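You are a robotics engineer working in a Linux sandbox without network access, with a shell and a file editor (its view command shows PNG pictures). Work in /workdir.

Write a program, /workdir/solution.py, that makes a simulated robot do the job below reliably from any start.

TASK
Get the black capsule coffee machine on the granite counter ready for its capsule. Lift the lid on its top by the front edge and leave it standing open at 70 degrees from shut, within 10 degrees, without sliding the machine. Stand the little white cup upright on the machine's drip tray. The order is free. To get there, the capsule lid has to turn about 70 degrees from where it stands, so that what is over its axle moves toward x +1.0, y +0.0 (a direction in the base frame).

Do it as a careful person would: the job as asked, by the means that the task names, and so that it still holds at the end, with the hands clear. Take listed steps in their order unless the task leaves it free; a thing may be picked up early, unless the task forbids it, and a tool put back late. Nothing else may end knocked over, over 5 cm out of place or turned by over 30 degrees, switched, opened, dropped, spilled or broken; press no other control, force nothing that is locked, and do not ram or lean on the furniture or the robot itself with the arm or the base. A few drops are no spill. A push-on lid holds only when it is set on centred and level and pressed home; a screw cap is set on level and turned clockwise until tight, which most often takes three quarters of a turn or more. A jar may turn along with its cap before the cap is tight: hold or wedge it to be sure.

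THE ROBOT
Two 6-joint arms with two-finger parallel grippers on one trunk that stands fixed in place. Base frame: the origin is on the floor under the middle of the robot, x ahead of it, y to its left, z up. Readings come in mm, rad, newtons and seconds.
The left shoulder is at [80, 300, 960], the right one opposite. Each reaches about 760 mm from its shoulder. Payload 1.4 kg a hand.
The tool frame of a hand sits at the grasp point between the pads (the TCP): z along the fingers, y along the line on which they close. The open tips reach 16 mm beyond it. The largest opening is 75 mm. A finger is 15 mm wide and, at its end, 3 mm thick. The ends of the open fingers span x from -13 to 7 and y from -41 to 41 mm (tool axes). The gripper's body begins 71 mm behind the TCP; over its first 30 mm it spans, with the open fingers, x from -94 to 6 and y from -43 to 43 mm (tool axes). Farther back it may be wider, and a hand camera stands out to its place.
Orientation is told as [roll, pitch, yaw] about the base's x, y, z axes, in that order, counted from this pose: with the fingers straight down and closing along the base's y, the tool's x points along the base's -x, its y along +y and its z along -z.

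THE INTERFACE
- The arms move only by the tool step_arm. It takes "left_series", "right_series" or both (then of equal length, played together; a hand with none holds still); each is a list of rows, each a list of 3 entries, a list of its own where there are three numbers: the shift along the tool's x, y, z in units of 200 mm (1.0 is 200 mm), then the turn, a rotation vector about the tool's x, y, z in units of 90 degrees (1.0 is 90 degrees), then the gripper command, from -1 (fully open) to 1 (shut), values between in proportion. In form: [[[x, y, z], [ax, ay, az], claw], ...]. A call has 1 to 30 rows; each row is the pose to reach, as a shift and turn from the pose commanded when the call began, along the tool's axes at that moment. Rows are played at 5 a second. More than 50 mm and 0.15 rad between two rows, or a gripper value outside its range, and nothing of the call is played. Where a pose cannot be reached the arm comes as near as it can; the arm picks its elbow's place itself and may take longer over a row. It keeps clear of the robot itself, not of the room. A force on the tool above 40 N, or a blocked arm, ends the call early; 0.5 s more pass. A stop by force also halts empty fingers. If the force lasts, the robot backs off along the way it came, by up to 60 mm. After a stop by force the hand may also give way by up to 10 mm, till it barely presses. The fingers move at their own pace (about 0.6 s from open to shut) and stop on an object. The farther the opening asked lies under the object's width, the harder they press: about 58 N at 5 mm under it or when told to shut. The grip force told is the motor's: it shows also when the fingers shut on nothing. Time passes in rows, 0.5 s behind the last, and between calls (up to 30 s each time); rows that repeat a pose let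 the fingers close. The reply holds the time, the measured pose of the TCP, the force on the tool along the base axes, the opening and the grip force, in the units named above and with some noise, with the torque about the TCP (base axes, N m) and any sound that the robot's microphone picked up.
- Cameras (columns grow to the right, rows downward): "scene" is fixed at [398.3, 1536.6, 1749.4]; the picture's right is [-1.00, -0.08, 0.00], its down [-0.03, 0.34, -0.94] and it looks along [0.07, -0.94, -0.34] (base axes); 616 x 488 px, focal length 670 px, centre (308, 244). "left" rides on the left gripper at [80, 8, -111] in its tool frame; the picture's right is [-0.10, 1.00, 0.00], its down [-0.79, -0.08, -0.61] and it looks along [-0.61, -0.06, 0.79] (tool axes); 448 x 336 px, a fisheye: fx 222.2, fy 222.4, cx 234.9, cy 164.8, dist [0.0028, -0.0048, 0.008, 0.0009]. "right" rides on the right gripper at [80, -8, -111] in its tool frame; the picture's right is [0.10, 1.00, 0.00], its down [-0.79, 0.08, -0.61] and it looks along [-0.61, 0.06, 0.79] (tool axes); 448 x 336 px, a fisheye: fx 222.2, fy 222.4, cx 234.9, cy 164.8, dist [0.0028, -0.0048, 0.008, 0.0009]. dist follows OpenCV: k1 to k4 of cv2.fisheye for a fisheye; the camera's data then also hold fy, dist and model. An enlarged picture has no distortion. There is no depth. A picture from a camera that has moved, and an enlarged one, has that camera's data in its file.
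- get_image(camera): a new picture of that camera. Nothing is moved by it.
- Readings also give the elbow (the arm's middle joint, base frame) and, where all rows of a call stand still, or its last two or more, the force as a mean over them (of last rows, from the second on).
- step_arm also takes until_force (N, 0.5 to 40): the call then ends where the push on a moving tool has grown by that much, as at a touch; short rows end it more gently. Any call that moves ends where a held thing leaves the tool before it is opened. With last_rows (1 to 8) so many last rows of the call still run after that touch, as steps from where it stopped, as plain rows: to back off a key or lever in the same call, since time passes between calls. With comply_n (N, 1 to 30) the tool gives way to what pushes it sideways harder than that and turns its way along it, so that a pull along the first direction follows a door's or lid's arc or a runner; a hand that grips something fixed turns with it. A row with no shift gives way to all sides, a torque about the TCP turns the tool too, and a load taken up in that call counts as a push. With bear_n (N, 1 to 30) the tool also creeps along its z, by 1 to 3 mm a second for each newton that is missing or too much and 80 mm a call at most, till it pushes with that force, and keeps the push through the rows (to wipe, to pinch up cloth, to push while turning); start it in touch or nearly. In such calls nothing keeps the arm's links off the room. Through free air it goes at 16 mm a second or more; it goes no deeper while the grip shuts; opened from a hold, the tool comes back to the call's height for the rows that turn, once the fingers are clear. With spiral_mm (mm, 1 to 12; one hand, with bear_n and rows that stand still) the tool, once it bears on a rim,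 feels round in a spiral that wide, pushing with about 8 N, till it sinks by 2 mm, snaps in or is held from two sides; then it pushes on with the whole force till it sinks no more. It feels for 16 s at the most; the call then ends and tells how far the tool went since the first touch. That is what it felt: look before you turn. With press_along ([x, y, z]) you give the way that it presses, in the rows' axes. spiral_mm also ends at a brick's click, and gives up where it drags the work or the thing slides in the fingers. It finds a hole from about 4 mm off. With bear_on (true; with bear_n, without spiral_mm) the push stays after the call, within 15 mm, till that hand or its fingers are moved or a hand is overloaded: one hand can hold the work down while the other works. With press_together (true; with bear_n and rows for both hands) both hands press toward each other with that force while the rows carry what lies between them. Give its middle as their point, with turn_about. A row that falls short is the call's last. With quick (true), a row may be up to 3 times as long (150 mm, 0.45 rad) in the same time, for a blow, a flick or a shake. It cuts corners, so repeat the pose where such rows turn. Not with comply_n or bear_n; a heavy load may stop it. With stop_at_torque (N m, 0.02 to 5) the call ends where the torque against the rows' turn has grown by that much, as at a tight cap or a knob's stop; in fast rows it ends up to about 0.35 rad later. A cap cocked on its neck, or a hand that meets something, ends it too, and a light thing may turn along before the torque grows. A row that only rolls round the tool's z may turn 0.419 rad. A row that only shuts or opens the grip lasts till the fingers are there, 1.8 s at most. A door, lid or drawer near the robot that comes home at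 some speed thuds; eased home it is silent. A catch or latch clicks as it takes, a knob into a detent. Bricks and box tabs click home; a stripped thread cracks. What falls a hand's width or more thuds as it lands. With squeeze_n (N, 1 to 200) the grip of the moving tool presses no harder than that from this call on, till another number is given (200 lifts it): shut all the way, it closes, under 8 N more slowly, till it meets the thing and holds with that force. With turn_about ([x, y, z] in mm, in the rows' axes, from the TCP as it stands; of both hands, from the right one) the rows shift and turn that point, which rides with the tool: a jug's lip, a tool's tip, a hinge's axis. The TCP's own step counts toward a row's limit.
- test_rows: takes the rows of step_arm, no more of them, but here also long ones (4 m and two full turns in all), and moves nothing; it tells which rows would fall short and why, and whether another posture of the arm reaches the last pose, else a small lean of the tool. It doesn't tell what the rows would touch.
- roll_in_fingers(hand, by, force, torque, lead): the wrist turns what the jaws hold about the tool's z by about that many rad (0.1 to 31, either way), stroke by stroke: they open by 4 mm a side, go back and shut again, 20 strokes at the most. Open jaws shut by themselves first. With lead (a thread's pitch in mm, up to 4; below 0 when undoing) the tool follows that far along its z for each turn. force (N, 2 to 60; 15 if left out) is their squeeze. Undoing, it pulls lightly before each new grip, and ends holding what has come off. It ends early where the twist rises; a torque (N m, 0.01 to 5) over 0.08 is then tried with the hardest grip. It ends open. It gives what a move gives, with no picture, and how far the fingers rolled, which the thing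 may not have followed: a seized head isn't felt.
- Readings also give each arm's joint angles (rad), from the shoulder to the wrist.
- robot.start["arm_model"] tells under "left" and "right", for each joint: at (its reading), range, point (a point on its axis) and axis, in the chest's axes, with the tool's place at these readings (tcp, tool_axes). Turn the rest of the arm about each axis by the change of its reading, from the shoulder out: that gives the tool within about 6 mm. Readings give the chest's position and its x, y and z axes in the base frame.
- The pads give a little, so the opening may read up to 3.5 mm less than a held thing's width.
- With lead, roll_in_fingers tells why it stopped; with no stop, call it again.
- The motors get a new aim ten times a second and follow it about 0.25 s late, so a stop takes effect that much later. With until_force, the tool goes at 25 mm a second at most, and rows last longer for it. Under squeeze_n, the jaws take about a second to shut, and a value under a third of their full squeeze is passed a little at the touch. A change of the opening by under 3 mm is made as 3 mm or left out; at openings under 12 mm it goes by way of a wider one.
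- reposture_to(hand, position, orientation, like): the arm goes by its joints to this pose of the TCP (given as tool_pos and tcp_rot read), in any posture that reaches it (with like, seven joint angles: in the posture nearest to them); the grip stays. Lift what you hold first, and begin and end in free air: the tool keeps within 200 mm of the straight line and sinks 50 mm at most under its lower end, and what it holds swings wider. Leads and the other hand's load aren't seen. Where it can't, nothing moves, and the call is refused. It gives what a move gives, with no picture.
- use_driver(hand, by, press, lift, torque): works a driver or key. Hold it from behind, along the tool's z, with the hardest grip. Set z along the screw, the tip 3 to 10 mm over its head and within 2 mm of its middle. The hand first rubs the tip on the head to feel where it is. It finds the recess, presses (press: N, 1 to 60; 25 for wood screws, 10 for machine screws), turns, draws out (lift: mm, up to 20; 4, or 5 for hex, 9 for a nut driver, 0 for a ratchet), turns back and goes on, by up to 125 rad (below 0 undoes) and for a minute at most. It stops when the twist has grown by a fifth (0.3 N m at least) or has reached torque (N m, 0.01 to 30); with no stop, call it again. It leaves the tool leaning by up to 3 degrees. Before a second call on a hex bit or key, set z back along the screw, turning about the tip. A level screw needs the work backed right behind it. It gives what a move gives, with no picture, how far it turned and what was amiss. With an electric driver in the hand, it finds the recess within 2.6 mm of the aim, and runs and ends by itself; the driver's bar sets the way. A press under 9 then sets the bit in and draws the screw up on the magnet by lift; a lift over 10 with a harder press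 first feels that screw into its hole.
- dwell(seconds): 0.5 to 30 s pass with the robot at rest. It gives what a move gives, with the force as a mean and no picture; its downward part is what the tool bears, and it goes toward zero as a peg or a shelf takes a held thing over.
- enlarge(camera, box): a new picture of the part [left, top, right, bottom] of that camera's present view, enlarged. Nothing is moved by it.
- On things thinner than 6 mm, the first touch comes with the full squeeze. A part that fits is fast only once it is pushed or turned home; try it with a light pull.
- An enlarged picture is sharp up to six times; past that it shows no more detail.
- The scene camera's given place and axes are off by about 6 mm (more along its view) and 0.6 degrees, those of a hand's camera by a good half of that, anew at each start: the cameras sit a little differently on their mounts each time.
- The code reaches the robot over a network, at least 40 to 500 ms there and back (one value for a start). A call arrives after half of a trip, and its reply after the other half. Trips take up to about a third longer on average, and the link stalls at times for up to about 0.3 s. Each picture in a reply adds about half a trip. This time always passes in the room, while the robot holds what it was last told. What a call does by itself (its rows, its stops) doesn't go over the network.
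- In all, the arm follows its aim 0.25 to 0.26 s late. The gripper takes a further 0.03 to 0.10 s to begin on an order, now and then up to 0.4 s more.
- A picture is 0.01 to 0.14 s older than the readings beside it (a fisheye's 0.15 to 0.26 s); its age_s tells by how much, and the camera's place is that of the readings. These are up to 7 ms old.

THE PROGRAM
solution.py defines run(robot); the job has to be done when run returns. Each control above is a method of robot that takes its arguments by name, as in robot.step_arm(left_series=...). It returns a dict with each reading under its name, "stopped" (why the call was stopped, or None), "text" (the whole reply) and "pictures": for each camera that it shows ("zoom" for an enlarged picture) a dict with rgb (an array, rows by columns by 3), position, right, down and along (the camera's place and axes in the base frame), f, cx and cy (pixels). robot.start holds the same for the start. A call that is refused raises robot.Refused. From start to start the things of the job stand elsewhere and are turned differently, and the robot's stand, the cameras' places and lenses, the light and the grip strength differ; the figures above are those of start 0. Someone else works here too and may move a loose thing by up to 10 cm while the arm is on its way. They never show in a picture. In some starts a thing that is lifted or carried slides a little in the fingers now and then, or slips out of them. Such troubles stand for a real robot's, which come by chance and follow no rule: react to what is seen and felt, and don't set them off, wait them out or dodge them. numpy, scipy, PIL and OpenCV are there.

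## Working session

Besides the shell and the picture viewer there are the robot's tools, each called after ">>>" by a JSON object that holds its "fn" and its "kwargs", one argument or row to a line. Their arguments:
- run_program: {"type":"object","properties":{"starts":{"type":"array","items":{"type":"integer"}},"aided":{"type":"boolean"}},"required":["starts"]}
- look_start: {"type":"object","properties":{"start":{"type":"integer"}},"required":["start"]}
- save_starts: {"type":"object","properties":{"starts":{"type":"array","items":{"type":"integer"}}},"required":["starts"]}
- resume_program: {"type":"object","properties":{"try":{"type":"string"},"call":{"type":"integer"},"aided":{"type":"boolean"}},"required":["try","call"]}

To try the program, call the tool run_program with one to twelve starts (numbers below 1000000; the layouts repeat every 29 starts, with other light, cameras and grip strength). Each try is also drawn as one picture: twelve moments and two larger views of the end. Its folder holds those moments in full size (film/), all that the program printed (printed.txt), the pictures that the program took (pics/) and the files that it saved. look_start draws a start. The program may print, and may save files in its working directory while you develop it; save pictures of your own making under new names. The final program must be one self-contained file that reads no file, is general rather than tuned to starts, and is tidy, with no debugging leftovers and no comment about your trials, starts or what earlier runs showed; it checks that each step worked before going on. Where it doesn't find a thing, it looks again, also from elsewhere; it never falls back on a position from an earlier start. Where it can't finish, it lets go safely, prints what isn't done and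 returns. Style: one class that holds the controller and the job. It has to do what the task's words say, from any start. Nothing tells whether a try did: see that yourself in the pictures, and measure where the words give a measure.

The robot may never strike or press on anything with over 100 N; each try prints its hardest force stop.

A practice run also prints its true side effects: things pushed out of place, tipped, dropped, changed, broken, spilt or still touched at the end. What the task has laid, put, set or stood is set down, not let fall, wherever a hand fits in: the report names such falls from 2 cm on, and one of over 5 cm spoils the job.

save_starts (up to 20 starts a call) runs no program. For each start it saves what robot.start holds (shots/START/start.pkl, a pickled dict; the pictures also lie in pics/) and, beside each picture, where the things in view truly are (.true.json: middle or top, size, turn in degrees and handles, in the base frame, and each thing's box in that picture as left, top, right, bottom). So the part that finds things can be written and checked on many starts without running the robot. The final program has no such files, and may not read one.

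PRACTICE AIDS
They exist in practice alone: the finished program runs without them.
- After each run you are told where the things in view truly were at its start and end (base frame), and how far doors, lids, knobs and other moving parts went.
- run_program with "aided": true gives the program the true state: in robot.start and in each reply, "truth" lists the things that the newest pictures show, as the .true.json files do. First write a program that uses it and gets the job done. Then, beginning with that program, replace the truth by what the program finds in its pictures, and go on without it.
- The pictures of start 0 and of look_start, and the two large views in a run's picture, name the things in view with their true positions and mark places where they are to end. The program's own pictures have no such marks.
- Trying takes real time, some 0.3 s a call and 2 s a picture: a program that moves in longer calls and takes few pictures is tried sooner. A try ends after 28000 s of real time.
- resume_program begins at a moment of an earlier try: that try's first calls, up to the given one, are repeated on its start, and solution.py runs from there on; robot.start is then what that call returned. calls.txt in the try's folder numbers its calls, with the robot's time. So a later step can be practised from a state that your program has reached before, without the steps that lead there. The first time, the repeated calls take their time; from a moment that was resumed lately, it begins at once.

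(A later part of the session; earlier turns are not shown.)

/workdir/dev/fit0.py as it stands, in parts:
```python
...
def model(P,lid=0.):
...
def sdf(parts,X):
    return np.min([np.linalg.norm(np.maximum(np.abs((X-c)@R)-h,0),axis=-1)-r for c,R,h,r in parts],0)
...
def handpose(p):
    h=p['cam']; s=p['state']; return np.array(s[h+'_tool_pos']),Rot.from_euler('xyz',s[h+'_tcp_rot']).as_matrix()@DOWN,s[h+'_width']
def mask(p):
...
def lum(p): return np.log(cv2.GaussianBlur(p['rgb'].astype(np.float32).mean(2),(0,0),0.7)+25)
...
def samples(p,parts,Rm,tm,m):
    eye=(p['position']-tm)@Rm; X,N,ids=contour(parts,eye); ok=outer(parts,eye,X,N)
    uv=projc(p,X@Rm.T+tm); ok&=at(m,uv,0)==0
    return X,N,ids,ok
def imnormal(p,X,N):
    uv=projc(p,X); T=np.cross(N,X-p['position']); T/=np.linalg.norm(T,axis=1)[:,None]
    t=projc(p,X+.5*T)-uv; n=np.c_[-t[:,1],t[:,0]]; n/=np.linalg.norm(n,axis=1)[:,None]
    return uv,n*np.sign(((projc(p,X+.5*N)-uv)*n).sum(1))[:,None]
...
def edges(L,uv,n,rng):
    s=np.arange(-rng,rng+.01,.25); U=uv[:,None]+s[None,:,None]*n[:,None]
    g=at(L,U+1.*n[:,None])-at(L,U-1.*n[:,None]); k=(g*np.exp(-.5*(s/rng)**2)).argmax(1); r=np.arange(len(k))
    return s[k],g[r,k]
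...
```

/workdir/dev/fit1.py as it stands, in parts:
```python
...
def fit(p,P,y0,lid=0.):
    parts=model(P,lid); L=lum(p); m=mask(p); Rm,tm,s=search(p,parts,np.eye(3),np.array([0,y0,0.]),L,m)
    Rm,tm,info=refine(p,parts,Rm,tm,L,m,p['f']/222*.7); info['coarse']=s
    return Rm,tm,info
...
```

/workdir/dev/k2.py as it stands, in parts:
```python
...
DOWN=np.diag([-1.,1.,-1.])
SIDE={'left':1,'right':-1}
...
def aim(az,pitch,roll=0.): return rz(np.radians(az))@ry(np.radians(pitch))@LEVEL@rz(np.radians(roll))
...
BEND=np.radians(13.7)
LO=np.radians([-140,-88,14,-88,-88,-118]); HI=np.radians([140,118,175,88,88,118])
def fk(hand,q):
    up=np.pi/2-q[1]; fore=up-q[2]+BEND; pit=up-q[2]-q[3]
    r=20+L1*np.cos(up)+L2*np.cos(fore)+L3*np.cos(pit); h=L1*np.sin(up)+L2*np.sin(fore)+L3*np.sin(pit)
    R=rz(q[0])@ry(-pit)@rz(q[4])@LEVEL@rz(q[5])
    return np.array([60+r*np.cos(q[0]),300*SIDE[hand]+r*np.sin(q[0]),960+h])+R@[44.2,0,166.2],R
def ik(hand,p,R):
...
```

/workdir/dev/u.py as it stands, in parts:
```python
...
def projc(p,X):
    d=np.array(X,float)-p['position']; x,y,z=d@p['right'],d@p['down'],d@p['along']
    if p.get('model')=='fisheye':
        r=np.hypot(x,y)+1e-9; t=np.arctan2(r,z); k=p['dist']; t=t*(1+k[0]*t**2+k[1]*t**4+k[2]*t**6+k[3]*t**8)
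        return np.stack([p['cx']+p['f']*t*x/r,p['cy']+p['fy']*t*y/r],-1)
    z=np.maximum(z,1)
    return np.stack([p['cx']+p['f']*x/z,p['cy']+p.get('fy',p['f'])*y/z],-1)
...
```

```bash
cd /workdir; cat > dev/views.py <<'E'
import sys; sys.path.insert(0,'/workdir/dev')
from fit0 import *
import k2
from k2 import aim,ik,LO,HI
P=pickle.load(open('/tmp/V2.pkl','rb'))[1]; pickle.dump(P,open('dev/P.pkl','wb')); parts=model(P)
def fake(h,p,R,w):
    s=1 if h=='left' else -1; n=lambda v:np.array(v)/np.linalg.norm(v)
    return dict(cam=h,rgb=np.zeros((336,448,3)),position=p+R@[80,8*s,-111],right=R@n([-.1*s,1,0]),down=R@n([-.79,-.08*s,-.61]),along=R@n([-.61,-.06*s,.79]),f=222.2,fy=222.4,cx=235,cy=165,dist=[0,0,0,0],model='fisheye',
      state={h+'_tool_pos':p,h+'_tcp_rot':Rot.from_matrix(R@DOWN).as_euler('xyz'),h+'_width':w})
def quality(h,p,R,w,y0):
    c=fake(h,np.array(p,float),R,w); m=mask(c); t=np.array([0,y0,0.]); X,N,ids,ok=samples(c,parts,np.eye(3),t,m)
    W=X[ok]+t
    if len(W)<20: return 0,np.ones(6)*99
    uv,n=imnormal(c,W,N[ok])
    J=np.stack([((projc(c,W+D)-uv)*n).sum(1) for D in [.1*e+0*W for e in np.eye(3)]+[np.cross(e*.001745,W-p) for e in np.eye(3)]],1)*10
    return len(W),np.sqrt(np.diag(np.linalg.inv(J.T@J/2.**2+1e-6*np.eye(6))))
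if __name__=='__main__':
  for h,L in dict(left=[(400,120,1150,-20,45,0),(430,150,1050,-35,25,0),(440,60,1180,-10,40,0),(430,0,1230,0,37,-90),(480,0,1190,0,37,-90),(510,0,1180,0,37,-90),(470,0,1130,0,0,-90),(440,0,1200,0,0,-90),(440,60,1150,-15,15,-90),(440,-60,1100,0,30,-45),(440,-100,1030,0,12,0),(440,-150,1030,0,12,0),(440,-130,1080,0,30,0),(440,-60,1020,0,12,0),(450,0,1000,0,12,0),(440,100,1020,-25,12,0)],
     right=[(420,-300,1100,25,50,0),(460,-250,1100,40,50,0),(480,-200,1100,40,40,0),(450,-200,1030,35,30,0),(450,-150,1050,45,35,0),(520,-220,1080,45,45,0),(580,-200,1080,50,45,0),(440,-100,1150,35,45,0),(450,-200,1150,30,30,60),(450,-200,1150,30,30,-60),(440,-250,1050,10,38,0),(440,-180,1020,10,15,0)]).items():
    for x,y,z,az,pi,ro in L:
        p=np.array([x,y+150,z]); R=aim(az,pi,ro)
        print(h,(x,y,z,az,pi,ro),np.degrees(ik(h,p,R)).round(),*quality(h,p,R,0,150))
E
python3 dev/views.py
```

```text
left (400, 120, 1150, -20, 45, 0) [ -0.  -6.  79.  64. -14.  14.] 199 [2.  2.2 2.3 0.4 0.5 0.3]
left (430, 150, 1050, -35, 25, 0) [ 16. -13. 119.  20. -45.  28.] 222 [1.5 2.3 2.3 0.5 0.3 0.5]
left (440, 60, 1180, -10, 40, 0) [-14.   2.  67.  61.   3.  -3.] 190 [2.3 1.7 1.9 0.3 0.6 0.3]
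left (430, 0, 1230, 0, 37, -90) [ -24.   -4.   70.   63.   19. -105.] 300 [1.7 1.1 0.7 0.2 0.3 0.2]
left (480, 0, 1190, 0, 37, -90) [ -20.    1.   77.   52.   16. -102.] 299 [1.1 0.7 0.5 0.1 0.3 0.2]
left (510, 0, 1180, 0, 37, -90) [ -18.    6.   74.   49.   15. -101.] 272 [0.9 0.6 0.4 0.1 0.2 0.2]
left (470, 0, 1130, 0, 0, -90) [-23. -14. 138. -34.  23. -90.] 285 [0.7 0.6 0.8 0.1 0.3 0.2]
left (440, 0, 1200, 0, 0, -90) [-26. -24. 128. -14.  26. -90.] 273 [1.6 0.9 1.3 0.2 0.4 0.2]
left (440, 60, 1150, -15, 15, -90) [ -1. -24. 125.   4. -13. -86.] 306 [1.2 0.9 1.4 0.1 0.5 0.3]
left (440, -60, 1100, 0, 30, -45) [-35.  -5. 102.  28.  30. -65.] 255 [1.  0.8 1.6 0.2 0.4 0.2]
left (440, -100, 1030, 0, 12, 0) [-48.   3. 123. -18.  46. -13.] 272 [0.8 0.8 1.2 0.2 0.3 0.2]
left (440, -150, 1030, 0, 12, 0) [-53.  11. 113. -14.  51. -15.] 300 [1.  1.2 1.3 0.3 0.2 0.3]
left (440, -130, 1080, 0, 30, 0) [-47.  12.  85.  34.  40. -28.] 274 [1.4 0.9 1.6 0.2 0.3 0.2]
left (440, -60, 1020, 0, 12, 0) [-43.  -2. 131. -22.  42. -11.] 153 [1.3 1.  1.2 0.2 0.5 0.4]
left (450, 0, 1000, 0, 12, 0) [-32.  -6. 140. -30.  32.  -8.] 138 [1.4 1.  1.  0.2 0.6 0.4]
left (440, 100, 1020, -25, 12, 0) [  4. -19. 144. -22. -28.   6.] 227 [1.1 1.9 1.3 0.4 0.2 0.4]
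right (420, -300, 1100, 25, 50, 0) [22.  3. 80. 57.  2. -2.] 216 [4.3 3.  3.3 0.5 0.4 0.7]
right (460, -250, 1100, 40, 50, 0) [ 24.  17.  62.  61.  10. -12.] 195 [2.9 2.7 3.5 0.7 0.3 0.5]
right (480, -200, 1100, 40, 40, 0) [28. 16. 70. 44.  9. -7.] 221 [2.1 1.9 2.3 0.5 0.3 0.5]
right (450, -200, 1030, 35, 30, 0) [ 32.   2. 110.   8.   3.  -2.] 212 [2.4 2.9 2.9 0.6 0.3 0.7]
right (450, -150, 1050, 45, 35, 0) [35. 11. 92. 23.  8. -6.] 197 [1.7 2.6 2.7 0.5 0.4 0.6]
right (520, -220, 1080, 45, 45, 0) [ 23.  29.  53.  55.  15. -16.] 222 [2.3 1.7 2.3 0.6 0.2 0.5]
right (580, -200, 1080, 50, 45, 0) [ 22.  53.  14.  72.  20. -21.] 242 [1.7 1.3 1.7 0.5 0.2 0.4]
right (440, -100, 1150, 35, 45, 0) [44. 43. 14. 79. -6.  7.] 216 [1.5 1.3 1.8 0.3 0.3 0.3]
right (450, -200, 1150, 30, 30, 60) [27.  1. 88. 31.  3. 59.] 260 [2.3 1.4 2.2 0.4 0.3 0.4]
right (450, -200, 1150, 30, 30, -60) [ 40.   2.  87.  32.  -9. -55.] 322 [1.6 1.6 2.1 0.4 0.2 0.3]
right (440, -250, 1050, 10, 38, 0) [ 33.   1. 100.  29. -18.  15.] 278 [2.3 1.8 2.4 0.4 0.3 0.5]
right (440, -180, 1020, 10, 15, 0) [ 46.   3. 123. -17. -35.  11.] 301 [1.5 1.7 1.5 0.3 0.2 0.4]
```

```bash
cd /workdir; cat > dev/c2.py <<'E'
class C:
    def __init__(s,robot):
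        s.r=robot; s.last=dict(robot.start); s.log=[]; s.moves=[]; s.claw={'left':-1.,'right':-1.}
        s.cmd={h:s.pose(h) for h in SIDE}
    def pose(s,h): return np.array(s.last[h+'_tool_pos'],float),Rot.from_euler('xyz',s.last[h+'_tcp_rot']).as_matrix()@DOWN
    def play(s,h,path,**kw):
        while path:
            part,path=path[:30],path[30:]; p0,R0=s.cmd[h]; before=ik(h,*s.pose(h))
            o=s.r.step_arm(**{h+'_series':[[list(R0.T@(p-p0)/200),list(Rot.from_matrix(R0.T@R).as_rotvec()/(np.pi/2)),s.claw[h]] for p,R in part]},**kw)
            s.last.update(o); bad=o['stopped'] or 'out of reach' in o['text']
            s.moves.append(dict(h=h,c0=ik(h,p0,R0),c1=ik(h,*part[-1]),q0=before,q1=ik(h,*s.pose(h)),F=o[h+'_ft_force'],T=o[h+'_wrist_torque'],bad=bad,n=len(part)))
            if bad: print('STOP',o['text'][:300]); s.cmd[h]=s.pose(h); return False
            s.cmd[h]=part[-1]
        return True
    def jmove(s,h,p,R,hold=0):
        a=ik(h,*s.cmd[h]); b=ik(h,np.array(p,float),R); n=1
        while True:
            path=[s.cmd[h]]+[fk(h,a+(b-a)*k/n) for k in range(1,n+1)]
            if all(np.linalg.norm(u[0]-v[0])<35 and Rot.from_matrix(u[1].T@v[1]).magnitude()<.12 for u,v in zip(path,path[1:])): break
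            n+=1
        return s.play(h,path[1:]+path[-1:]*hold)
    def pic(s,cam,tag=''):
        o=s.r.get_image(camera=cam); p=dict(o['pictures'][cam]); p['cam']=cam; p['tag']=tag; p['truth']=o.get('truth')
        s.last.update(o); p['state']={k:v for k,v in s.last.items() if k not in('pictures','truth','text','arm_model')}; p['move']=len(s.moves)
        s.log.append(p); return p
    def save(s): pickle.dump(s.log,open('log.pkl','wb')); pickle.dump(s.moves,open('moves.pkl','wb'))
E
cat > dev/e14.py <<'E'
VIEWS=dict(left=[(400,120,1150,-20,45,0),(430,150,1050,-35,25,0),(440,60,1180,-10,40,0),(420,0,1230,0,37,-90),(480,0,1200,0,37,-90),(500,0,1190,0,37,-90),(460,0,1130,0,0,-90),(440,0,1200,0,0,-90),(440,60,1150,-15,15,-90),(430,-60,1100,0,30,-45),(440,-100,1030,0,12,0),(420,-150,1040,0,12,0),(440,-130,1080,0,30,0),(440,-60,1020,0,12,0),(440,100,1020,-25,12,0),(400,120,1150,-20,45,0),(330,200,1150,-10,45,0)],
     right=[(420,-300,1100,25,50,0),(460,-250,1100,40,50,0),(480,-200,1100,40,40,0),(450,-200,1060,35,30,0),(440,-150,1060,45,35,0),(520,-220,1080,45,45,0),(560,-220,1080,50,45,0),(440,-130,1150,35,45,0),(450,-200,1170,30,30,60),(450,-200,1170,30,30,-60),(440,-250,1060,10,38,0),(440,-180,1040,10,15,0),(420,-300,1100,25,50,0)])
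def run(robot):
    c=C(robot)
    T={t['name']:t for t in robot.start['truth']}
    y0=T['capsule coffee machine']['centre'][1]
    for h in SIDE:
        p,R=c.pose(h); c.claw[h]=1.; c.jmove(h,[min(p[0],370),p[1],1000],aim(0,80))
    for h in SIDE:
        for i,(x,y,z,az,pi,ro) in enumerate(VIEWS[h]):
            p=np.array([x,y+y0,z],float); R=aim(az,pi,ro)
            c.jmove(h,p,R)
            if i%2:
                for k in range(2):
                    c.jmove(h,*fk(h,ik(h,*c.cmd[h])+ik(h,p,R)-ik(h,*c.pose(h))))
            c.pic(h,str(i))['y0']=y0
    c.save()
E
cat > /tmp/a.py <<'E'
import sys; sys.path.insert(0,'/workdir/dev')
from fit0 import model,sdf
from k2 import *
exec(open('dev/e14.py').read())
parts=model(pickle.load(open('dev/P.pkl','rb')))
H=np.array([[x,y,z] for x,z in[(7,16),(-13,16),(-35,-14),(-58,-34),(-93,-45),(-105,-71),(7,-71),(-105,-120),(7,-120)] for y in(-min(43,3+(16-z)*.4),0,min(43,3+(16-z)*.4))]+[[100,y,z] for y in(-20,20) for z in(-100,-135)])
for y0 in(100,200):
 for h in SIDE:
  Q=[ik(h,np.array([370,300*SIDE[h],1000.]),aim(0,80))]+[ik(h,np.array([x,y+y0,z],float),aim(az,pi,ro)) for x,y,z,az,pi,ro in VIEWS[h]]
  out=[]
  for a,b in zip(Q,Q[1:]):
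    X=np.vstack([H@R.T+p for p,R in[fk(h,q) for q in np.linspace(a,b,12)]])
    out.append((int(sdf(parts,X-[0,y0,0]).min()),int(np.linalg.norm(np.maximum(np.c_[450-X[:,0],X[:,2]-975],0),axis=1).min()),int(np.degrees(np.minimum(b-LO,HI-b).min()))))
  print(y0,h,out)
E
python3 /tmp/a.py; cat dev/k2.py dev/c2.py dev/e14.py > solution.py
```

```text
100 left [(121, 62, 25), (118, 62, 51), (79, 62, 25), (103, 189, 5), (72, 212, 9), (59, 202, 11), (39, 132, 28), (67, 132, 28), (88, 163, 28), (73, 111, 47), (86, 44, 36), (102, 44, 30), (112, 57, 44), (87, 34, 40), (67, 32, 30), (81, 34, 25), (141, 164, 20)]
100 right [(240, 55, 30), (182, 108, 26), (141, 107, 43), (141, 70, 66), (125, 70, 63), (118, 70, 33), (131, 88, 17), (98, 88, 20), (114, 158, 51), (163, 161, 51), (163, 69, 57), (154, 54, 47), (154, 54, 30)]
200 left [(82, 63, 20), (121, 62, 35), (81, 62, 26), (103, 189, 19), (72, 212, 21), (59, 202, 21), (40, 132, 28), (67, 132, 28), (87, 163, 35), (71, 111, 58), (84, 44, 44), (102, 44, 39), (112, 57, 52), (86, 34, 37), (69, 26, 32), (86, 34, 20), (141, 164, 14)]
200 right [(240, 49, 30), (182, 108, 25), (141, 107, 41), (140, 70, 72), (125, 70, 61), (116, 70, 27), (137, 78, 0), (114, 78, 0), (125, 141, 51), (163, 161, 49), (163, 69, 53), (154, 54, 48), (154, 54, 30)]
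```

```bash
cd /workdir; sed -i 's/(560,-220,1080,50,45,0)/(535,-240,1080,50,45,0)/' dev/e14.py; cat dev/k2.py dev/c2.py dev/e14.py > solution.py; for s in 2 5 7 9 12 15 16; do python3 -c "
import json,glob
T={t['name']:t for f in glob.glob('shots/$s/pics/*.true.json') for t in json.load(open(f))['things']}
print($s,T['capsule coffee machine']['centre'],T.get('espresso cup',{}).get('centre'),T.get('espresso cup',{}).get('yaw'))"; done
```

```text
2 [667.0, 100.0, 1017.0] [506.0, -206.0, 944.0] -130.0
5 [667.0, 100.0, 1017.0] [548.0, -191.0, 944.0] -87.0
7 [667.0, 200.0, 1017.0] [513.0, -77.0, 944.0] -43.0
9 [667.0, 100.0, 1017.0] [545.0, -61.0, 944.0] 159.0
12 [667.0, 100.0, 1017.0] [517.0, -182.0, 944.0] 100.0
15 [667.0, 100.0, 1017.0] [588.0, -82.0, 944.0] -96.0
16 [667.0, 100.0, 1017.0] [548.0, -114.0, 944.0] -104.0
```

>>> {"fn": "run_program", "kwargs": {
  "starts": [2,5,7,18,12],
  "aided": true
}}

```text
start 2: the program ran to its end; ended at 81 s after 90 calls; force stops 0; side effects: none; picture: runs/024_start2/film.png
truly, at the start (base frame, mm): capsule lid middle [608.0, 100.0, 1139.0], turned to -0.0 degrees (shut 0.0, open 75.0); espresso cup middle [506.0, -206.0, 944.0], turned -130.0 degrees; coffee machine drip tray top [557.0, 100.0, 932.0], turned -90.0 degrees; detergent drawer middle [545.0, -315.0, 795.0], slid to 0.0 (shut 0.0, open 150.0); washer program dial middle [476.0, -492.0, 805.0], turned to -0.0 degrees (shut 0.0, open 310.0); long coffee button middle [541.0, 64.0, 1102.0], slid to -0.0 (shut 0.0, open 2.0); capsule coffee machine middle [667.0, 100.0, 1017.0], turned -90.0 degrees; washer hot wash button middle [484.0, -602.0, 772.0], slid to -0.0 (shut 0.0, open 2.0); mild roast capsule middle [670.0, -200.0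, 928.0], turned 0.0 degrees; washer fast spin button middle [484.0, -650.0, 772.0], slid to -0.0 (shut 0.0, open 2.0); utensil drawer middle [694.0, 25.0, 784.0], slid to 0.0 (shut 0.0, open 440.0); water tank middle [780.0, 100.0, 1012.0], turned -90.0 degrees; washer extra rinse button middle [484.0, -698.0, 772.0], slid to -0.0 (shut 0.0, open 2.0)
truly, at the end (base frame, mm): capsule lid middle [608.0, 100.0, 1139.0], turned to -0.0 degrees (shut 0.0, open 75.0); espresso cup middle [506.0, -206.0, 944.0], turned -130.0 degrees; coffee machine drip tray top [557.0, 100.0, 932.0], turned -90.0 degrees; espresso button middle [541.0, 136.0, 1102.0], slid to -0.0 (shut 0.0, open 2.0); long coffee button middle [541.0, 64.0, 1102.0], slid to -0.0 (shut 0.0, open 2.0); mild roast capsule middle [670.0, -200.0, 928.0], turned 0.0 degrees; detergent drawer middle [545.0, -315.0, 795.0], slid to 0.0 (shut 0.0, open 150.0); capsule coffee machine middle [667.0, 100.0, 1017.0], turned -90.0 degrees; washer program dial middle [476.0, -492.0, 805.0], turned to -0.0 degrees (shut 0.0, open 310.0)
truly, parts that move: capsule lid turns from 0 (shut) to 75 (open) degrees: -0 at the start, -0 to -0 on the way, -0 at the end; detergent drawer slides from 0 (shut) to 150 (open) mm: 0 at the start, 0 to 0 on the way, 0 at the end; washer program dial turns from 0 (shut) to 310 (open) degrees: -0 at the start, -0 to -0 on the way, -0 at the end; long coffee button slides from 0 (shut) to 2 (open) mm: -0 at the start, -0 to -0 on the way, -0 at the end; washer hot wash button slides from 0 (shut) to 2 (open) mm: -0 at the start, -0 to -0 on the way, -0 at the end; washer fast spin button slides from 0 (shut) to 2 (open) mm: -0 at the start, -0 to -0 on the way, -0 at the end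; utensil drawer slides from 0 (shut) to 440 (open) mm: 0 at the start, 0 to 0 on the way, 0 at the end; washer extra rinse button slides from 0 (shut) to 2 (open) mm: -0 at the start, -0 to -0 on the way, -0 at the end

start 5: the program ran to its end; ended at 79 s after 90 calls; force stops 0; side effects: none; picture: runs/024_start5/film.png
truly, at the start (base frame, mm): capsule lid middle [608.0, 100.0, 1139.0], turned to -0.0 degrees (shut 0.0, open 75.0); espresso cup middle [548.0, -191.0, 944.0], turned -87.0 degrees; coffee machine drip tray top [557.0, 100.0, 932.0], turned -90.0 degrees; detergent drawer middle [545.0, -315.0, 795.0], slid to 0.0 (shut 0.0, open 150.0); washer program dial middle [476.0, -492.0, 805.0], turned to -0.0 degrees (shut 0.0, open 310.0); mild roast capsule middle [670.0, -200.0, 928.0], turned 0.0 degrees; washer hot wash button middle [484.0, -602.0, 772.0], slid to -0.0 (shut 0.0, open 2.0); capsule coffee machine middle [667.0, 100.0, 1017.0], turned -90.0 degrees; washer fast spin button middle [484.0, -650.0, 772.0], slid to -0.0 (shut 0.0, open 2.0); utensil drawer middle [694.0, 25.0, 784.0], slid to 0.0 (shut 0.0, open 440.0); washer extra rinse button middle [484.0, -698.0, 772.0], slid to -0.0 (shut 0.0, open 2.0); water tank middle [780.0, 100.0, 1012.0], turned -90.0 degrees
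truly, at the end (base frame, mm): capsule lid middle [608.0, 100.0, 1139.0], turned to -0.0 degrees (shut 0.0, open 75.0); espresso cup middle [548.0, -191.0, 944.0], turned -87.0 degrees; coffee machine drip tray top [557.0, 100.0, 932.0], turned -90.0 degrees; espresso button middle [541.0, 136.0, 1102.0], slid to -0.0 (shut 0.0, open 2.0); long coffee button middle [541.0, 64.0, 1102.0], slid to -0.0 (shut 0.0, open 2.0); mild roast capsule middle [670.0, -200.0, 928.0], turned 0.0 degrees; detergent drawer middle [545.0, -315.0, 795.0], slid to 0.0 (shut 0.0, open 150.0); capsule coffee machine middle [667.0, 100.0, 1017.0], turned -90.0 degrees; washer program dial middle [476.0, -492.0, 805.0], turned to -0.0 degrees (shut 0.0, open 310.0)
truly, parts that move: capsule lid turns from 0 (shut) to 75 (open) degrees: -0 at the start, -0 to -0 on the way, -0 at the end; detergent drawer slides from 0 (shut) to 150 (open) mm: 0 at the start, 0 to 0 on the way, 0 at the end; washer program dial turns from 0 (shut) to 310 (open) degrees: -0 at the start, -0 to -0 on the way, -0 at the end; washer hot wash button slides from 0 (shut) to 2 (open) mm: -0 at the start, -0 to -0 on the way, -0 at the end; washer fast spin button slides from 0 (shut) to 2 (open) mm: -0 at the start, -0 to -0 on the way, -0 at the end; utensil drawer slides from 0 (shut) to 440 (open) mm: 0 at the start, 0 to 0 on the way, 0 at the end; washer extra rinse button slides from 0 (shut) to 2 (open) mm: -0 at the start, -0 to -0 on the way, -0 at the end; espresso button slides from 0 (shut) to 2 (open) mm: -0 at the start, -0 to -0 on the way, -0 at the end

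start 7: the program ran to its end; ended at 94 s after 90 calls; force stops 0; side effects: none; picture: runs/024_start7/film.png
truly, at the start (base frame, mm): capsule lid middle [608.0, 200.0, 1139.0], turned to -0.0 degrees (shut 0.0, open 75.0); espresso cup middle [513.0, -77.0, 944.0], turned -43.0 degrees; coffee machine drip tray top [557.0, 200.0, 932.0], turned -90.0 degrees; washer program dial middle [476.0, -392.0, 805.0], turned to -0.0 degrees (shut 0.0, open 310.0); detergent drawer middle [545.0, -215.0, 795.0], slid to 0.0 (shut 0.0, open 150.0); washer hot wash button middle [484.0, -502.0, 772.0], slid to -0.0 (shut 0.0, open 2.0); washer fast spin button middle [484.0, -550.0, 772.0], slid to -0.0 (shut 0.0, open 2.0); long coffee button middle [541.0, 164.0, 1102.0], slid to -0.0 (shut 0.0, open 2.0); capsule coffee machine middle [667.0, 200.0, 1017.0], turned -90.0 degrees; washer extra rinse button middle [484.0, -598.0, 772.0], slid to -0.0 (shut 0.0, open 2.0); mild roast capsule middle [670.0, -100.0, 928.0], turned 0.0 degrees; utensil drawer middle [694.0, 125.0, 784.0], slid to 0.0 (shut 0.0, open 440.0); washer power button middle [484.0, -662.0, 830.0], slid to -0.0 (shut 0.0, open 2.0); washer start button middle [484.0, -662.0, 785.0], slid to -0.0 (shut 0.0, open 2.0); water tank middle [780.0, 200.0, 1012.0], turned -90.0 degrees; washer door middle [483.0, -407.0, 475.0], turned to 0.0 degrees (shut 0.0, open 120.0)
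truly, at the end (base frame, mm): capsule lid middle [608.0, 200.0, 1139.0], turned to -0.0 degrees (shut 0.0, open 75.0); espresso cup middle [513.0, -77.0, 944.0], turned -43.0 degrees; coffee machine drip tray top [557.0, 200.0, 932.0], turned -90.0 degrees; espresso button middle [541.0, 236.0, 1102.0], slid to -0.0 (shut 0.0, open 2.0); mild roast capsule middle [670.0, -100.0, 928.0], turned 0.0 degrees; long coffee button middle [541.0, 164.0, 1102.0], slid to -0.0 (shut 0.0, open 2.0); detergent drawer middle [545.0, -215.0, 795.0], slid to 0.0 (shut 0.0, open 150.0); capsule coffee machine middle [667.0, 200.0, 1017.0], turned -90.0 degrees; washer program dial middle [476.0, -392.0, 805.0], turned to -0.0 degrees (shut 0.0, open 310.0)
truly, parts that move: capsule lid turns from 0 (shut) to 75 (open) degrees: -0 at the start, -0 to -0 on the way, -0 at the end; washer program dial turns from 0 (shut) to 310 (open) degrees: -0 at the start, -0 to -0 on the way, -0 at the end; detergent drawer slides from 0 (shut) to 150 (open) mm: 0 at the start, 0 to 0 on the way, 0 at the end; washer hot wash button slides from 0 (shut) to 2 (open) mm: -0 at the start, -0 to -0 on the way, -0 at the end; washer fast spin button slides from 0 (shut) to 2 (open) mm: -0 at the start, -0 to -0 on the way, -0 at the end; long coffee button slides from 0 (shut) to 2 (open) mm: -0 at the start, -0 to -0 on the way, -0 at the end; washer extra rinse button slides from 0 (shut) to 2 (open) mm: -0 at the start, -0 to -0 on the way, -0 at the end; utensil drawer slides from 0 (shut) to 440 (open) mm: 0 at the start, 0 to 0 on the way, 0 at the end

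start 18: the program ran to its end; ended at 83 s after 90 calls; force stops 0; side effects: none; picture: runs/024_start18/film.png
truly, at the start (base frame, mm): capsule lid middle [608.0, 150.0, 1139.0], turned to -0.0 degrees (shut 0.0, open 75.0); espresso cup middle [525.0, -169.0, 944.0], turned -178.0 degrees; coffee machine drip tray top [557.0, 150.0, 932.0], turned -90.0 degrees; detergent drawer middle [545.0, -265.0, 795.0], slid to 0.0 (shut 0.0, open 150.0); washer program dial middle [476.0, -442.0, 805.0], turned to -0.0 degrees (shut 0.0, open 310.0); washer hot wash button middle [484.0, -552.0, 772.0], slid to -0.0 (shut 0.0, open 2.0); mild roast capsule middle [670.0, -150.0, 928.0], turned 0.0 degrees; capsule coffee machine middle [667.0, 150.0, 1017.0], turned -90.0 degrees; washer fast spin button middle [484.0, -600.0, 772.0], slid to -0.0 (shut 0.0, open 2.0); washer extra rinse button middle [484.0, -648.0, 772.0], slid to -0.0 (shut 0.0, open 2.0); utensil drawer middle [694.0, 75.0, 784.0], slid to 0.0 (shut 0.0, open 440.0); water tank middle [780.0, 150.0, 1012.0], turned -90.0 degrees; washer power button middle [484.0, -712.0, 830.0], slid to -0.0 (shut 0.0, open 2.0); washer start button middle [484.0, -712.0, 785.0], slid to -0.0 (shut 0.0, open 2.0); washer door middle [483.0, -457.0, 475.0], turned to 0.0 degrees (shut 0.0, open 120.0)
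truly, at the end (base frame, mm): capsule lid middle [608.0, 150.0, 1139.0], turned to -0.0 degrees (shut 0.0, open 75.0); espresso cup middle [525.0, -169.0, 944.0], turned -178.0 degrees; coffee machine drip tray top [557.0, 150.0, 932.0], turned -90.0 degrees; espresso button middle [541.0, 186.0, 1102.0], slid to -0.0 (shut 0.0, open 2.0); long coffee button middle [541.0, 114.0, 1102.0], slid to -0.0 (shut 0.0, open 2.0); mild roast capsule middle [670.0, -150.0, 928.0], turned 0.0 degrees; detergent drawer middle [545.0, -265.0, 795.0], slid to 0.0 (shut 0.0, open 150.0); capsule coffee machine middle [667.0, 150.0, 1017.0], turned -90.0 degrees; washer program dial middle [476.0, -442.0, 805.0], turned to -0.0 degrees (shut 0.0, open 310.0)
truly, parts that move: capsule lid turns from 0 (shut) to 75 (open) degrees: -0 at the start, -0 to -0 on the way, -0 at the end; detergent drawer slides from 0 (shut) to 150 (open) mm: 0 at the start, 0 to 0 on the way, 0 at the end; washer program dial turns from 0 (shut) to 310 (open) degrees: -0 at the start, -0 to -0 on the way, -0 at the end; washer hot wash button slides from 0 (shut) to 2 (open) mm: -0 at the start, -0 to -0 on the way, -0 at the end; washer fast spin button slides from 0 (shut) to 2 (open) mm: -0 at the start, -0 to -0 on the way, -0 at the end; washer extra rinse button slides from 0 (shut) to 2 (open) mm: -0 at the start, -0 to -0 on the way, -0 at the end; utensil drawer slides from 0 (shut) to 440 (open) mm: 0 at the start, 0 to 0 on the way, 0 at the end; washer power button slides from 0 (shut) to 2 (open) mm: -0 at the start, -0 to -0 on the way, -0 at the end

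start 12: the program ran to its end; ended at 81 s after 90 calls; force stops 0; side effects: none; picture: runs/024_start12/film.png
truly, at the start (base frame, mm): capsule lid middle [608.0, 100.0, 1139.0], turned to -0.0 degrees (shut 0.0, open 75.0); espresso cup middle [517.0, -182.0, 944.0], turned 100.0 degrees; coffee machine drip tray top [557.0, 100.0, 932.0], turned -90.0 degrees; detergent drawer middle [545.0, -315.0, 795.0], slid to 0.0 (shut 0.0, open 150.0); washer program dial middle [476.0, -492.0, 805.0], turned to -0.0 degrees (shut 0.0, open 310.0); mild roast capsule middle [670.0, -200.0, 928.0], turned 0.0 degrees; washer hot wash button middle [484.0, -602.0, 772.0], slid to -0.0 (shut 0.0, open 2.0); capsule coffee machine middle [667.0, 100.0, 1017.0], turned -90.0 degrees; washer fast spin button middle [484.0, -650.0, 772.0], slid to -0.0 (shut 0.0, open 2.0); utensil drawer middle [694.0, 25.0, 784.0], slid to 0.0 (shut 0.0, open 440.0); washer extra rinse button middle [484.0, -698.0, 772.0], slid to -0.0 (shut 0.0, open 2.0); water tank middle [780.0, 100.0, 1012.0], turned -90.0 degrees
truly, at the end (base frame, mm): capsule lid middle [608.0, 100.0, 1139.0], turned to -0.0 degrees (shut 0.0, open 75.0); espresso cup middle [517.0, -182.0, 944.0], turned 100.0 degrees; coffee machine drip tray top [557.0, 100.0, 932.0], turned -90.0 degrees; espresso button middle [541.0, 136.0, 1102.0], slid to -0.0 (shut 0.0, open 2.0); long coffee button middle [541.0, 64.0, 1102.0], slid to -0.0 (shut 0.0, open 2.0); mild roast capsule middle [670.0, -200.0, 928.0], turned 0.0 degrees; detergent drawer middle [545.0, -315.0, 795.0], slid to 0.0 (shut 0.0, open 150.0); capsule coffee machine middle [667.0, 100.0, 1017.0], turned -90.0 degrees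; washer program dial middle [476.0, -492.0, 805.0], turned to -0.0 degrees (shut 0.0, open 310.0)
truly, parts that move: capsule lid turns from 0 (shut) to 75 (open) degrees: -0 at the start, -0 to -0 on the way, -0 at the end; detergent drawer slides from 0 (shut) to 150 (open) mm: 0 at the start, 0 to 0 on the way, 0 at the end; washer program dial turns from 0 (shut) to 310 (open) degrees: -0 at the start, -0 to -0 on the way, -0 at the end; washer hot wash button slides from 0 (shut) to 2 (open) mm: -0 at the start, -0 to -0 on the way, -0 at the end; washer fast spin button slides from 0 (shut) to 2 (open) mm: -0 at the start, -0 to -0 on the way, -0 at the end; utensil drawer slides from 0 (shut) to 440 (open) mm: 0 at the start, 0 to 0 on the way, 0 at the end; washer extra rinse button slides from 0 (shut) to 2 (open) mm: -0 at the start, -0 to -0 on the way, -0 at the end; espresso button slides from 0 (shut) to 2 (open) mm: -0 at the start, -0 to -0 on the way, -0 at the end
```

```bash
cd /workdir; cat > /tmp/a.py <<'E'
import sys; sys.path.insert(0,'/workdir/dev')
from k2 import *
np.set_printoptions(precision=2,suppress=True,linewidth=200)
def lever(h,q):
    p,R=fk(h,q); up=np.pi/2-q[1]; fore=up-q[2]+BEND; pit=up-q[2]-q[3]
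    def z(q):
        p,R=fk(h,q); return (p+R@[-40,0,-110])[2]
    return np.array([(z(q+1e-4*e)-z(q))/1e-4 for e in np.eye(6)])/1000
for s in(2,5,7,18,12):
  M=pickle.load(open(f'runs/024_start{s}/moves.pkl','rb'))
  for h in SIDE:
    m=[x for x in M if x['h']==h]; lag=np.degrees([x['c1']-x['q1'] for x in m]); dq=np.degrees([x['q1']-x['q0'] for x in m]); G=np.array([lever(h,x['q1']) for x in m])
    out=[]
    for j in range(6):
        k=np.abs(dq[:,j])>.5
        A=np.c_[np.sign(dq[k,j]),G[k,j]] if j else np.c_[np.sign(dq[k,j])]
        c=np.linalg.lstsq(A,lag[k,j],rcond=None)[0]; out.append('%s r%.2f'%(c,np.std(lag[k,j]-A@c)))
    print(s,h[0],*out)
    if s==2 and h=='left':
        for a,b,g in list(zip(dq,lag,G))[:22]: print('   ',a.round(1),b,g[1:])
E
python3 /tmp/a.py
```

```text
2 l [0.28] r0.18 [0.53 0.02] r0.19 [0.55 0.12] r0.38 [0.51 1.03] r0.27 [0.35 2.02] r0.25 [ 0.31 31.57] r0.18
    [ -0.2 -17.5  -3.2  11.3   0.3  -0.6] [ 0.   -0.37 -0.45  0.21  0.15 -0.17] [-0.31 -0.27 -0.02 -0.   -0.  ]
    [ -9.9 -13.8 -11.9  -8.3  -6.5   6.8] [-0.69 -0.91  0.46 -0.82  0.24 -0.18] [-0.28 -0.3  -0.09 -0.   -0.  ]
    [ 15.8 -10.7  44.1 -47.8 -29.2  13.1] [ 0.17 -0.5   0.75 -0.86 -0.38  0.28] [-0.28 -0.35 -0.1  -0.02 -0.  ]
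    [ 0.3 -0.5  0.9 -0.9 -0.5  0.4] [ 0.08 -0.53  0.62 -0.88 -0.22  0.13] [-0.28 -0.35 -0.1  -0.02 -0.  ]
    [-0.1 -0.2  0.1 -0.4  0.1 -0. ] [ 0.09 -0.39  0.37 -0.54 -0.15  0.03] [-0.28 -0.35 -0.1  -0.02  0.  ]
    [-28.7  21.  -59.7  47.7  46.  -28.4] [-0.39  0.7  -1.02  0.82  0.47 -0.39] [-0.33 -0.3  -0.1   0.01 -0.  ]
    [ -11.    -4.     1.4    4.7   16.7 -103.4] [-0.33 -0.56  0.07  0.5   0.33 -0.6 ] [-0.3  -0.29 -0.09  0.01 -0.  ]
    [-0.4 -0.7  0.2  0.1  0.2 -0.7] [-0.29 -0.44 -0.09  0.88  0.48 -0.52] [-0.3  -0.29 -0.09  0.01 -0.  ]
    [-0.3 -0.  -0.2  1.3  0.6 -0.3] [ 0.06 -0.28 -0.04 -0.03  0.02 -0.19] [-0.29 -0.29 -0.09  0.02 -0.  ]
    [  6.    6.1   1.7 -10.5  -4.5   4.4] [ 0.31  0.53  0.13 -0.36 -0.44  0.27] [-0.34 -0.31 -0.1   0.01 -0.  ]
    [ 1.5  2.9  0.  -2.7 -1.2  1.1] [ 0.42  0.38 -0.43 -0.24 -0.48  0.3 ] [-0.36 -0.32 -0.1   0.01 -0.  ]
    [ 0.4  0.4 -0.3 -0.1 -0.3  0.2] [ 0.42  0.36 -0.52 -0.39 -0.67  0.36] [-0.37 -0.32 -0.1   0.01 -0.  ]
    [ 0.2  0.  -0.1 -0.  -0.5 -0.1] [ 0.25  0.33 -0.49 -0.53 -0.32  0.55] [-0.37 -0.32 -0.1   0.01 -0.  ]
    [ -6.8 -19.8  68.2 -88.1  12.8  16.8] [-0.15 -0.67  0.89 -0.82  0.02  0.34] [-0.31 -0.36 -0.12  0.   -0.  ]
    [-2.4 -7.3 -9.8 17.2  2.4 -0. ] [-0.17 -0.62 -0.24  0.24  0.04  0.37] [-0.3  -0.37 -0.12  0.   -0.  ]
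    [-0.  -0.7 -0.   0.1 -0.2  0.5] [-0.32 -0.52 -0.45  0.37  0.24  0.19] [-0.29 -0.37 -0.12 -0.   -0.  ]
    [-0.2  0.  -0.4  0.2  0.3  0.1] [-0.24 -0.45 -0.21  0.28  0.15 -0.06] [-0.29 -0.37 -0.12 -0.   -0.  ]
    [ 22.7  -4.2   0.   18.9 -37.5   0.4] [ 0.23 -0.23  0.27  0.36 -0.3  -0.21] [-0.28 -0.38 -0.13 -0.   -0.  ]
    [-29.6  22.7 -28.1  28.9  37.4  18.9] [-0.28  0.5  -0.6   0.43  0.48  0.11] [-0.35 -0.35 -0.09  0.02 -0.  ]
    [-0.2  0.4 -0.5  0.5  0.3 -0. ] [-0.34  0.58 -0.66  0.32  0.62  0.26] [-0.35 -0.34 -0.09  0.02 -0.  ]
    [-0.1  0.  -0.1  0.1  0.3  0.2] [-0.28  0.62 -0.63  0.1   0.43  0.16] [-0.35 -0.34 -0.09  0.02 -0.  ]
    [ -9.3   9.2  17.7 -46.5  14.4  54.3] [-0.14  0.65  0.12 -0.29  0.16  0.55] [-0.39 -0.34 -0.1   0.01 -0.  ]
2 r [0.13] r0.17 [0.71 0.1 ] r0.28 [0.47 0.02] r0.53 [0.38 0.19] r0.43 [0.16 4.01] r0.18 [  0.16 -11.99] r0.17
5 l [0.17] r0.12 [ 0.48 -0.05] r0.27 [0.46 0.65] r0.38 [ 0.4  -0.54] r0.32 [0.25 0.1 ] r0.16 [0.28 6.72] r0.14
5 r [0.29] r0.22 [0.57 0.36] r0.23 [ 0.52 -0.64] r0.41 [0.43 1.36] r0.36 [0.41 4.13] r0.23 [  0.4  -30.12] r0.15
7 l [0.22] r0.14 [ 0.36 -0.19] r0.22 [0.54 0.35] r0.38 [0.58 1.01] r0.33 [0.22 2.75] r0.23 [ 0.33 -8.13] r0.18
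7 r [0.2] r0.15 [ 0.73 -1.13] r0.99 [1.14 3.39] r2.84 [ 0.77 -5.41] r1.45 [ 0.13 25.99] r0.16 [  0.3  -21.98] r0.17
18 l [0.21] r0.19 [ 0.42 -0.01] r0.22 [0.45 0.44] r0.32 [0.45 0.74] r0.37 [0.3  3.07] r0.23 [ 0.24 34.  ] r0.16
18 r [0.22] r0.19 [ 0.45 -1.71] r1.27 [0.81 2.78] r2.40 [ 0.61 -7.63] r1.29 [0.44 2.11] r0.18 [ 0.26 -0.38] r0.11
12 l [0.24] r0.18 [0.42 0.14] r0.25 [0.48 0.38] r0.34 [ 0.37 -0.16] r0.39 [ 0.29 -2.44] r0.18 [0.28 8.23] r0.19
12 r [0.17] r0.14 [ 0.59 -0.35] r0.27 [0.66 0.48] r0.51 [ 0.46 -1.35] r0.35 [0.23 8.55] r0.10 [ 0.24 38.68] r0.11
```

```bash
cd /workdir; cat > dev/cal0.py <<'E'
from fit1 import *
P=pickle.load(open('/workdir/dev/P.pkl','rb')); parts=model(P); V=[]
for s in(2,5,7,18,12):
    M=pickle.load(open(f'runs/024_start{s}/moves.pkl','rb'))
    for p in pickle.load(open(f'runs/024_start{s}/log.pkl','rb')):
        Rm,tm,i=fit(p,P,p['y0']); q,R,w=handpose(p); L=lum(p); m=mask(p)
        X,N,ids,ok=samples(p,parts,Rm,tm,m); W=X[ok]@Rm.T+tm; uv,n=imnormal(p,W,N[ok]@Rm.T); d,g=edges(L,uv,n,2)
        J=np.stack([((projc(p,W+D)-uv)*n).sum(1) for D in [.1*e+0*W for e in np.eye(3)]+[np.cross(e*.001745,W-q) for e in np.eye(3)]],1)*10
        wt=(g>.2)*(abs(d)<1); H=J.T@(J*wt[:,None])/2**2
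        e=np.r_[(q-tm)@Rm+[0,p['y0'],0]-q,np.degrees(Rot.from_matrix(Rm.T).as_rotvec())]
        print(s,p['cam'][0],p['tag'],i['n'],round(i['inl'],2),round(i['coarse'],2),e,flush=True)
        V.append(dict(s=s,p=p,e=e,H=H,inl=i['inl'],Rm=Rm,tm=tm,moves=[x for x in M[:p['move']] if x['h']==p['cam']]))
pickle.dump(V,open('/tmp/V3.pkl','wb'))
E
python3 dev/cal0.py > /tmp/o.txt; head -60 /tmp/o.txt
```

```text
2 l 0 193 0.92 0.53 [ -4.6   8.4 -10.1   0.8  -0.5   1.5]
2 l 1 218 0.8 0.56 [ 2.1  0.8 -6.1  1.6  0.   1.6]
2 l 2 201 0.64 0.38 [-39.2  -7.6 -12.2   1.1  -7.7   5.6]
2 l 3 303 0.81 0.75 [-1.4  7.4 -4.3  1.9 -1.4 -1.8]
2 l 4 308 0.7 0.7 [-0.1  5.8 -4.4  1.7 -0.8 -3.1]
2 l 5 293 0.67 0.64 [ 0.4  3.2 -5.   1.7 -0.8 -3. ]
2 l 6 285 0.7 0.75 [ 3.6  9.7 -3.5  1.2  1.4 -2.5]
2 l 7 266 0.73 0.71 [ 6.5  8.8  0.7  0.6  2.  -1.3]
2 l 8 319 0.79 0.81 [ 7.2 -2.9 -1.3  1.3  0.8  2. ]
2 l 9 260 0.67 0.52 [ 1.1  1.8 -3.   2.2 -0.8  0.9]
2 l 10 294 0.5 0.51 [-21.  -10.2 -18.1   2.2  -0.7   1.7]
2 l 11 301 0.74 0.56 [ 4.   0.2 -0.9  1.6 -0.6  2.4]
2 l 12 278 0.77 0.59 [ 3.6 -0.8  1.1  1.8 -1.4  0.9]
2 l 13 160 0.82 0.64 [ 3.7  6.8 -8.   2.5 -2.4  0.6]
2 l 14 222 0.68 0.45 [ 2.9  1.9 -5.5  0.3  0.3  1.7]
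2 l 15 198 0.88 0.53 [-4.4  7.3 -8.5  0.9 -1.1  1.3]
2 l 16 297 0.88 0.62 [-1.8  5.3 -6.1  1.3 -0.3  1. ]
2 r 0 162 1.0 0.52 [ 0.  -1.6 -8.2 -3.   0.6  1.1]
2 r 1 188 0.91 0.55 [-3.5  0.9 -8.  -3.1 -0.9  0.9]
2 r 2 212 0.92 0.57 [ 5.9  0.6 -9.8 -3.6  0.1  1.6]
2 r 3 211 0.89 0.58 [  5.9   3.8 -11.6  -3.3  -0.6   0.6]
2 r 4 194 0.88 0.46 [ 6.1  0.9 -7.4 -3.7 -0.9  1.1]
2 r 5 212 0.9 0.56 [ 2.2  3.6 -9.6 -2.9 -0.6  1.2]
2 r 6 222 0.91 0.57 [ 0.7  7.7 -7.6 -3.  -0.6  1.1]
2 r 7 205 0.89 0.6 [ 2.2  2.9 -7.6 -3.9 -1.1  2. ]
2 r 8 253 0.89 0.66 [ 10.6   1.1 -11.   -4.2  -0.6   1.5]
2 r 9 319 0.85 0.69 [ 4.4  4.  -8.4 -4.4 -0.2  0.8]
2 r 10 229 0.93 0.62 [ 4.5 -0.5 -9.4 -4.   0.4  2.2]
2 r 11 280 0.81 0.63 [ 7.9  0.  -7.3 -4.8  0.4  0.3]
2 r 12 183 0.99 0.56 [ 0.5  0.5 -9.8 -2.7 -0.   1.6]
5 l 0 200 0.93 0.54 [-12.7   6.6   2.9  -2.7  -1.5   2. ]
5 l 1 225 0.85 0.57 [-12.9   4.8   4.7  -1.2  -0.7   1.2]
5 l 2 178 0.68 0.51 [-11.2 -16.6   8.8  -2.3  -0.    5.9]
5 l 3 281 0.83 0.76 [-8.6  1.8  9.7 -2.6 -2.  -1.4]
5 l 4 298 0.77 0.75 [-10.8   1.2  11.1  -2.8  -2.2  -1.9]
5 l 5 290 0.63 0.72 [-9.8 -0.  12.6 -3.  -2.  -1.8]
5 l 6 309 0.78 0.81 [-11.4   8.1  11.7  -3.1  -0.1  -3.1]
5 l 7 269 0.79 0.73 [-12.    6.5  13.1  -3.3  -0.5  -2.5]
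5 l 8 310 0.81 0.81 [-10.2  -1.7  14.4  -2.5  -1.7   0.9]
5 l 9 257 0.74 0.59 [-11.7  -6.8   7.   -2.7  -1.5   0.8]
5 l 10 246 0.61 0.52 [-26.6  20.9   3.3  -2.8  -0.   -6.4]
5 l 11 333 0.79 0.69 [-10.6  -3.2  -0.5  -2.7  -1.3   0.8]
5 l 12 287 0.82 0.64 [-10.   -7.    4.7  -2.9  -1.2   1.1]
5 l 13 157 0.75 0.62 [-11.8  -0.   -1.9  -2.5  -3.3  -0.6]
5 l 14 230 0.7 0.5 [-12.9   1.9   2.7  -3.2  -0.4   0.4]
5 l 15 205 0.89 0.52 [-12.3   5.    3.5  -2.8  -1.7   1.7]
5 l 16 318 0.89 0.7 [-12.8   3.2   2.7  -1.9  -2.3   2. ]
5 r 0 291 0.91 0.59 [-20.7  -2.2  12.2   2.7  -4.2  -0.6]
5 r 1 210 0.89 0.58 [-15.1  -5.3   9.7   3.6  -3.6  -0.1]
5 r 2 227 0.9 0.6 [-16.2  -3.   12.8   2.6  -2.9   0.3]
5 r 3 226 0.87 0.57 [-17.5  -2.4  11.9   3.1  -3.    0.8]
5 r 4 228 0.88 0.55 [-17.   -2.8  13.    3.5  -2.7   0.5]
5 r 5 231 0.91 0.59 [-15.7  -2.5  10.3   3.3  -3.5   0. ]
5 r 6 238 0.91 0.6 [-18.6  -4.5   8.5   3.4  -3.8  -1.1]
5 r 7 216 0.87 0.56 [-17.2   3.5  11.4   4.1  -2.6   0.4]
5 r 8 234 0.88 0.59 [-16.    2.2  17.5   2.4  -3.8   0.5]
5 r 9 320 0.88 0.64 [-17.6  -4.9   7.7   4.   -2.5   0.7]
5 r 10 311 0.89 0.72 [-17.1   3.4  14.1   3.1  -3.    1. ]
5 r 11 341 0.81 0.66 [-18.4   3.6  12.2   3.4  -2.7   1. ]
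5 r 12 278 0.9 0.58 [-19.5  -0.6  12.4   2.9  -4.   -0.1]
```

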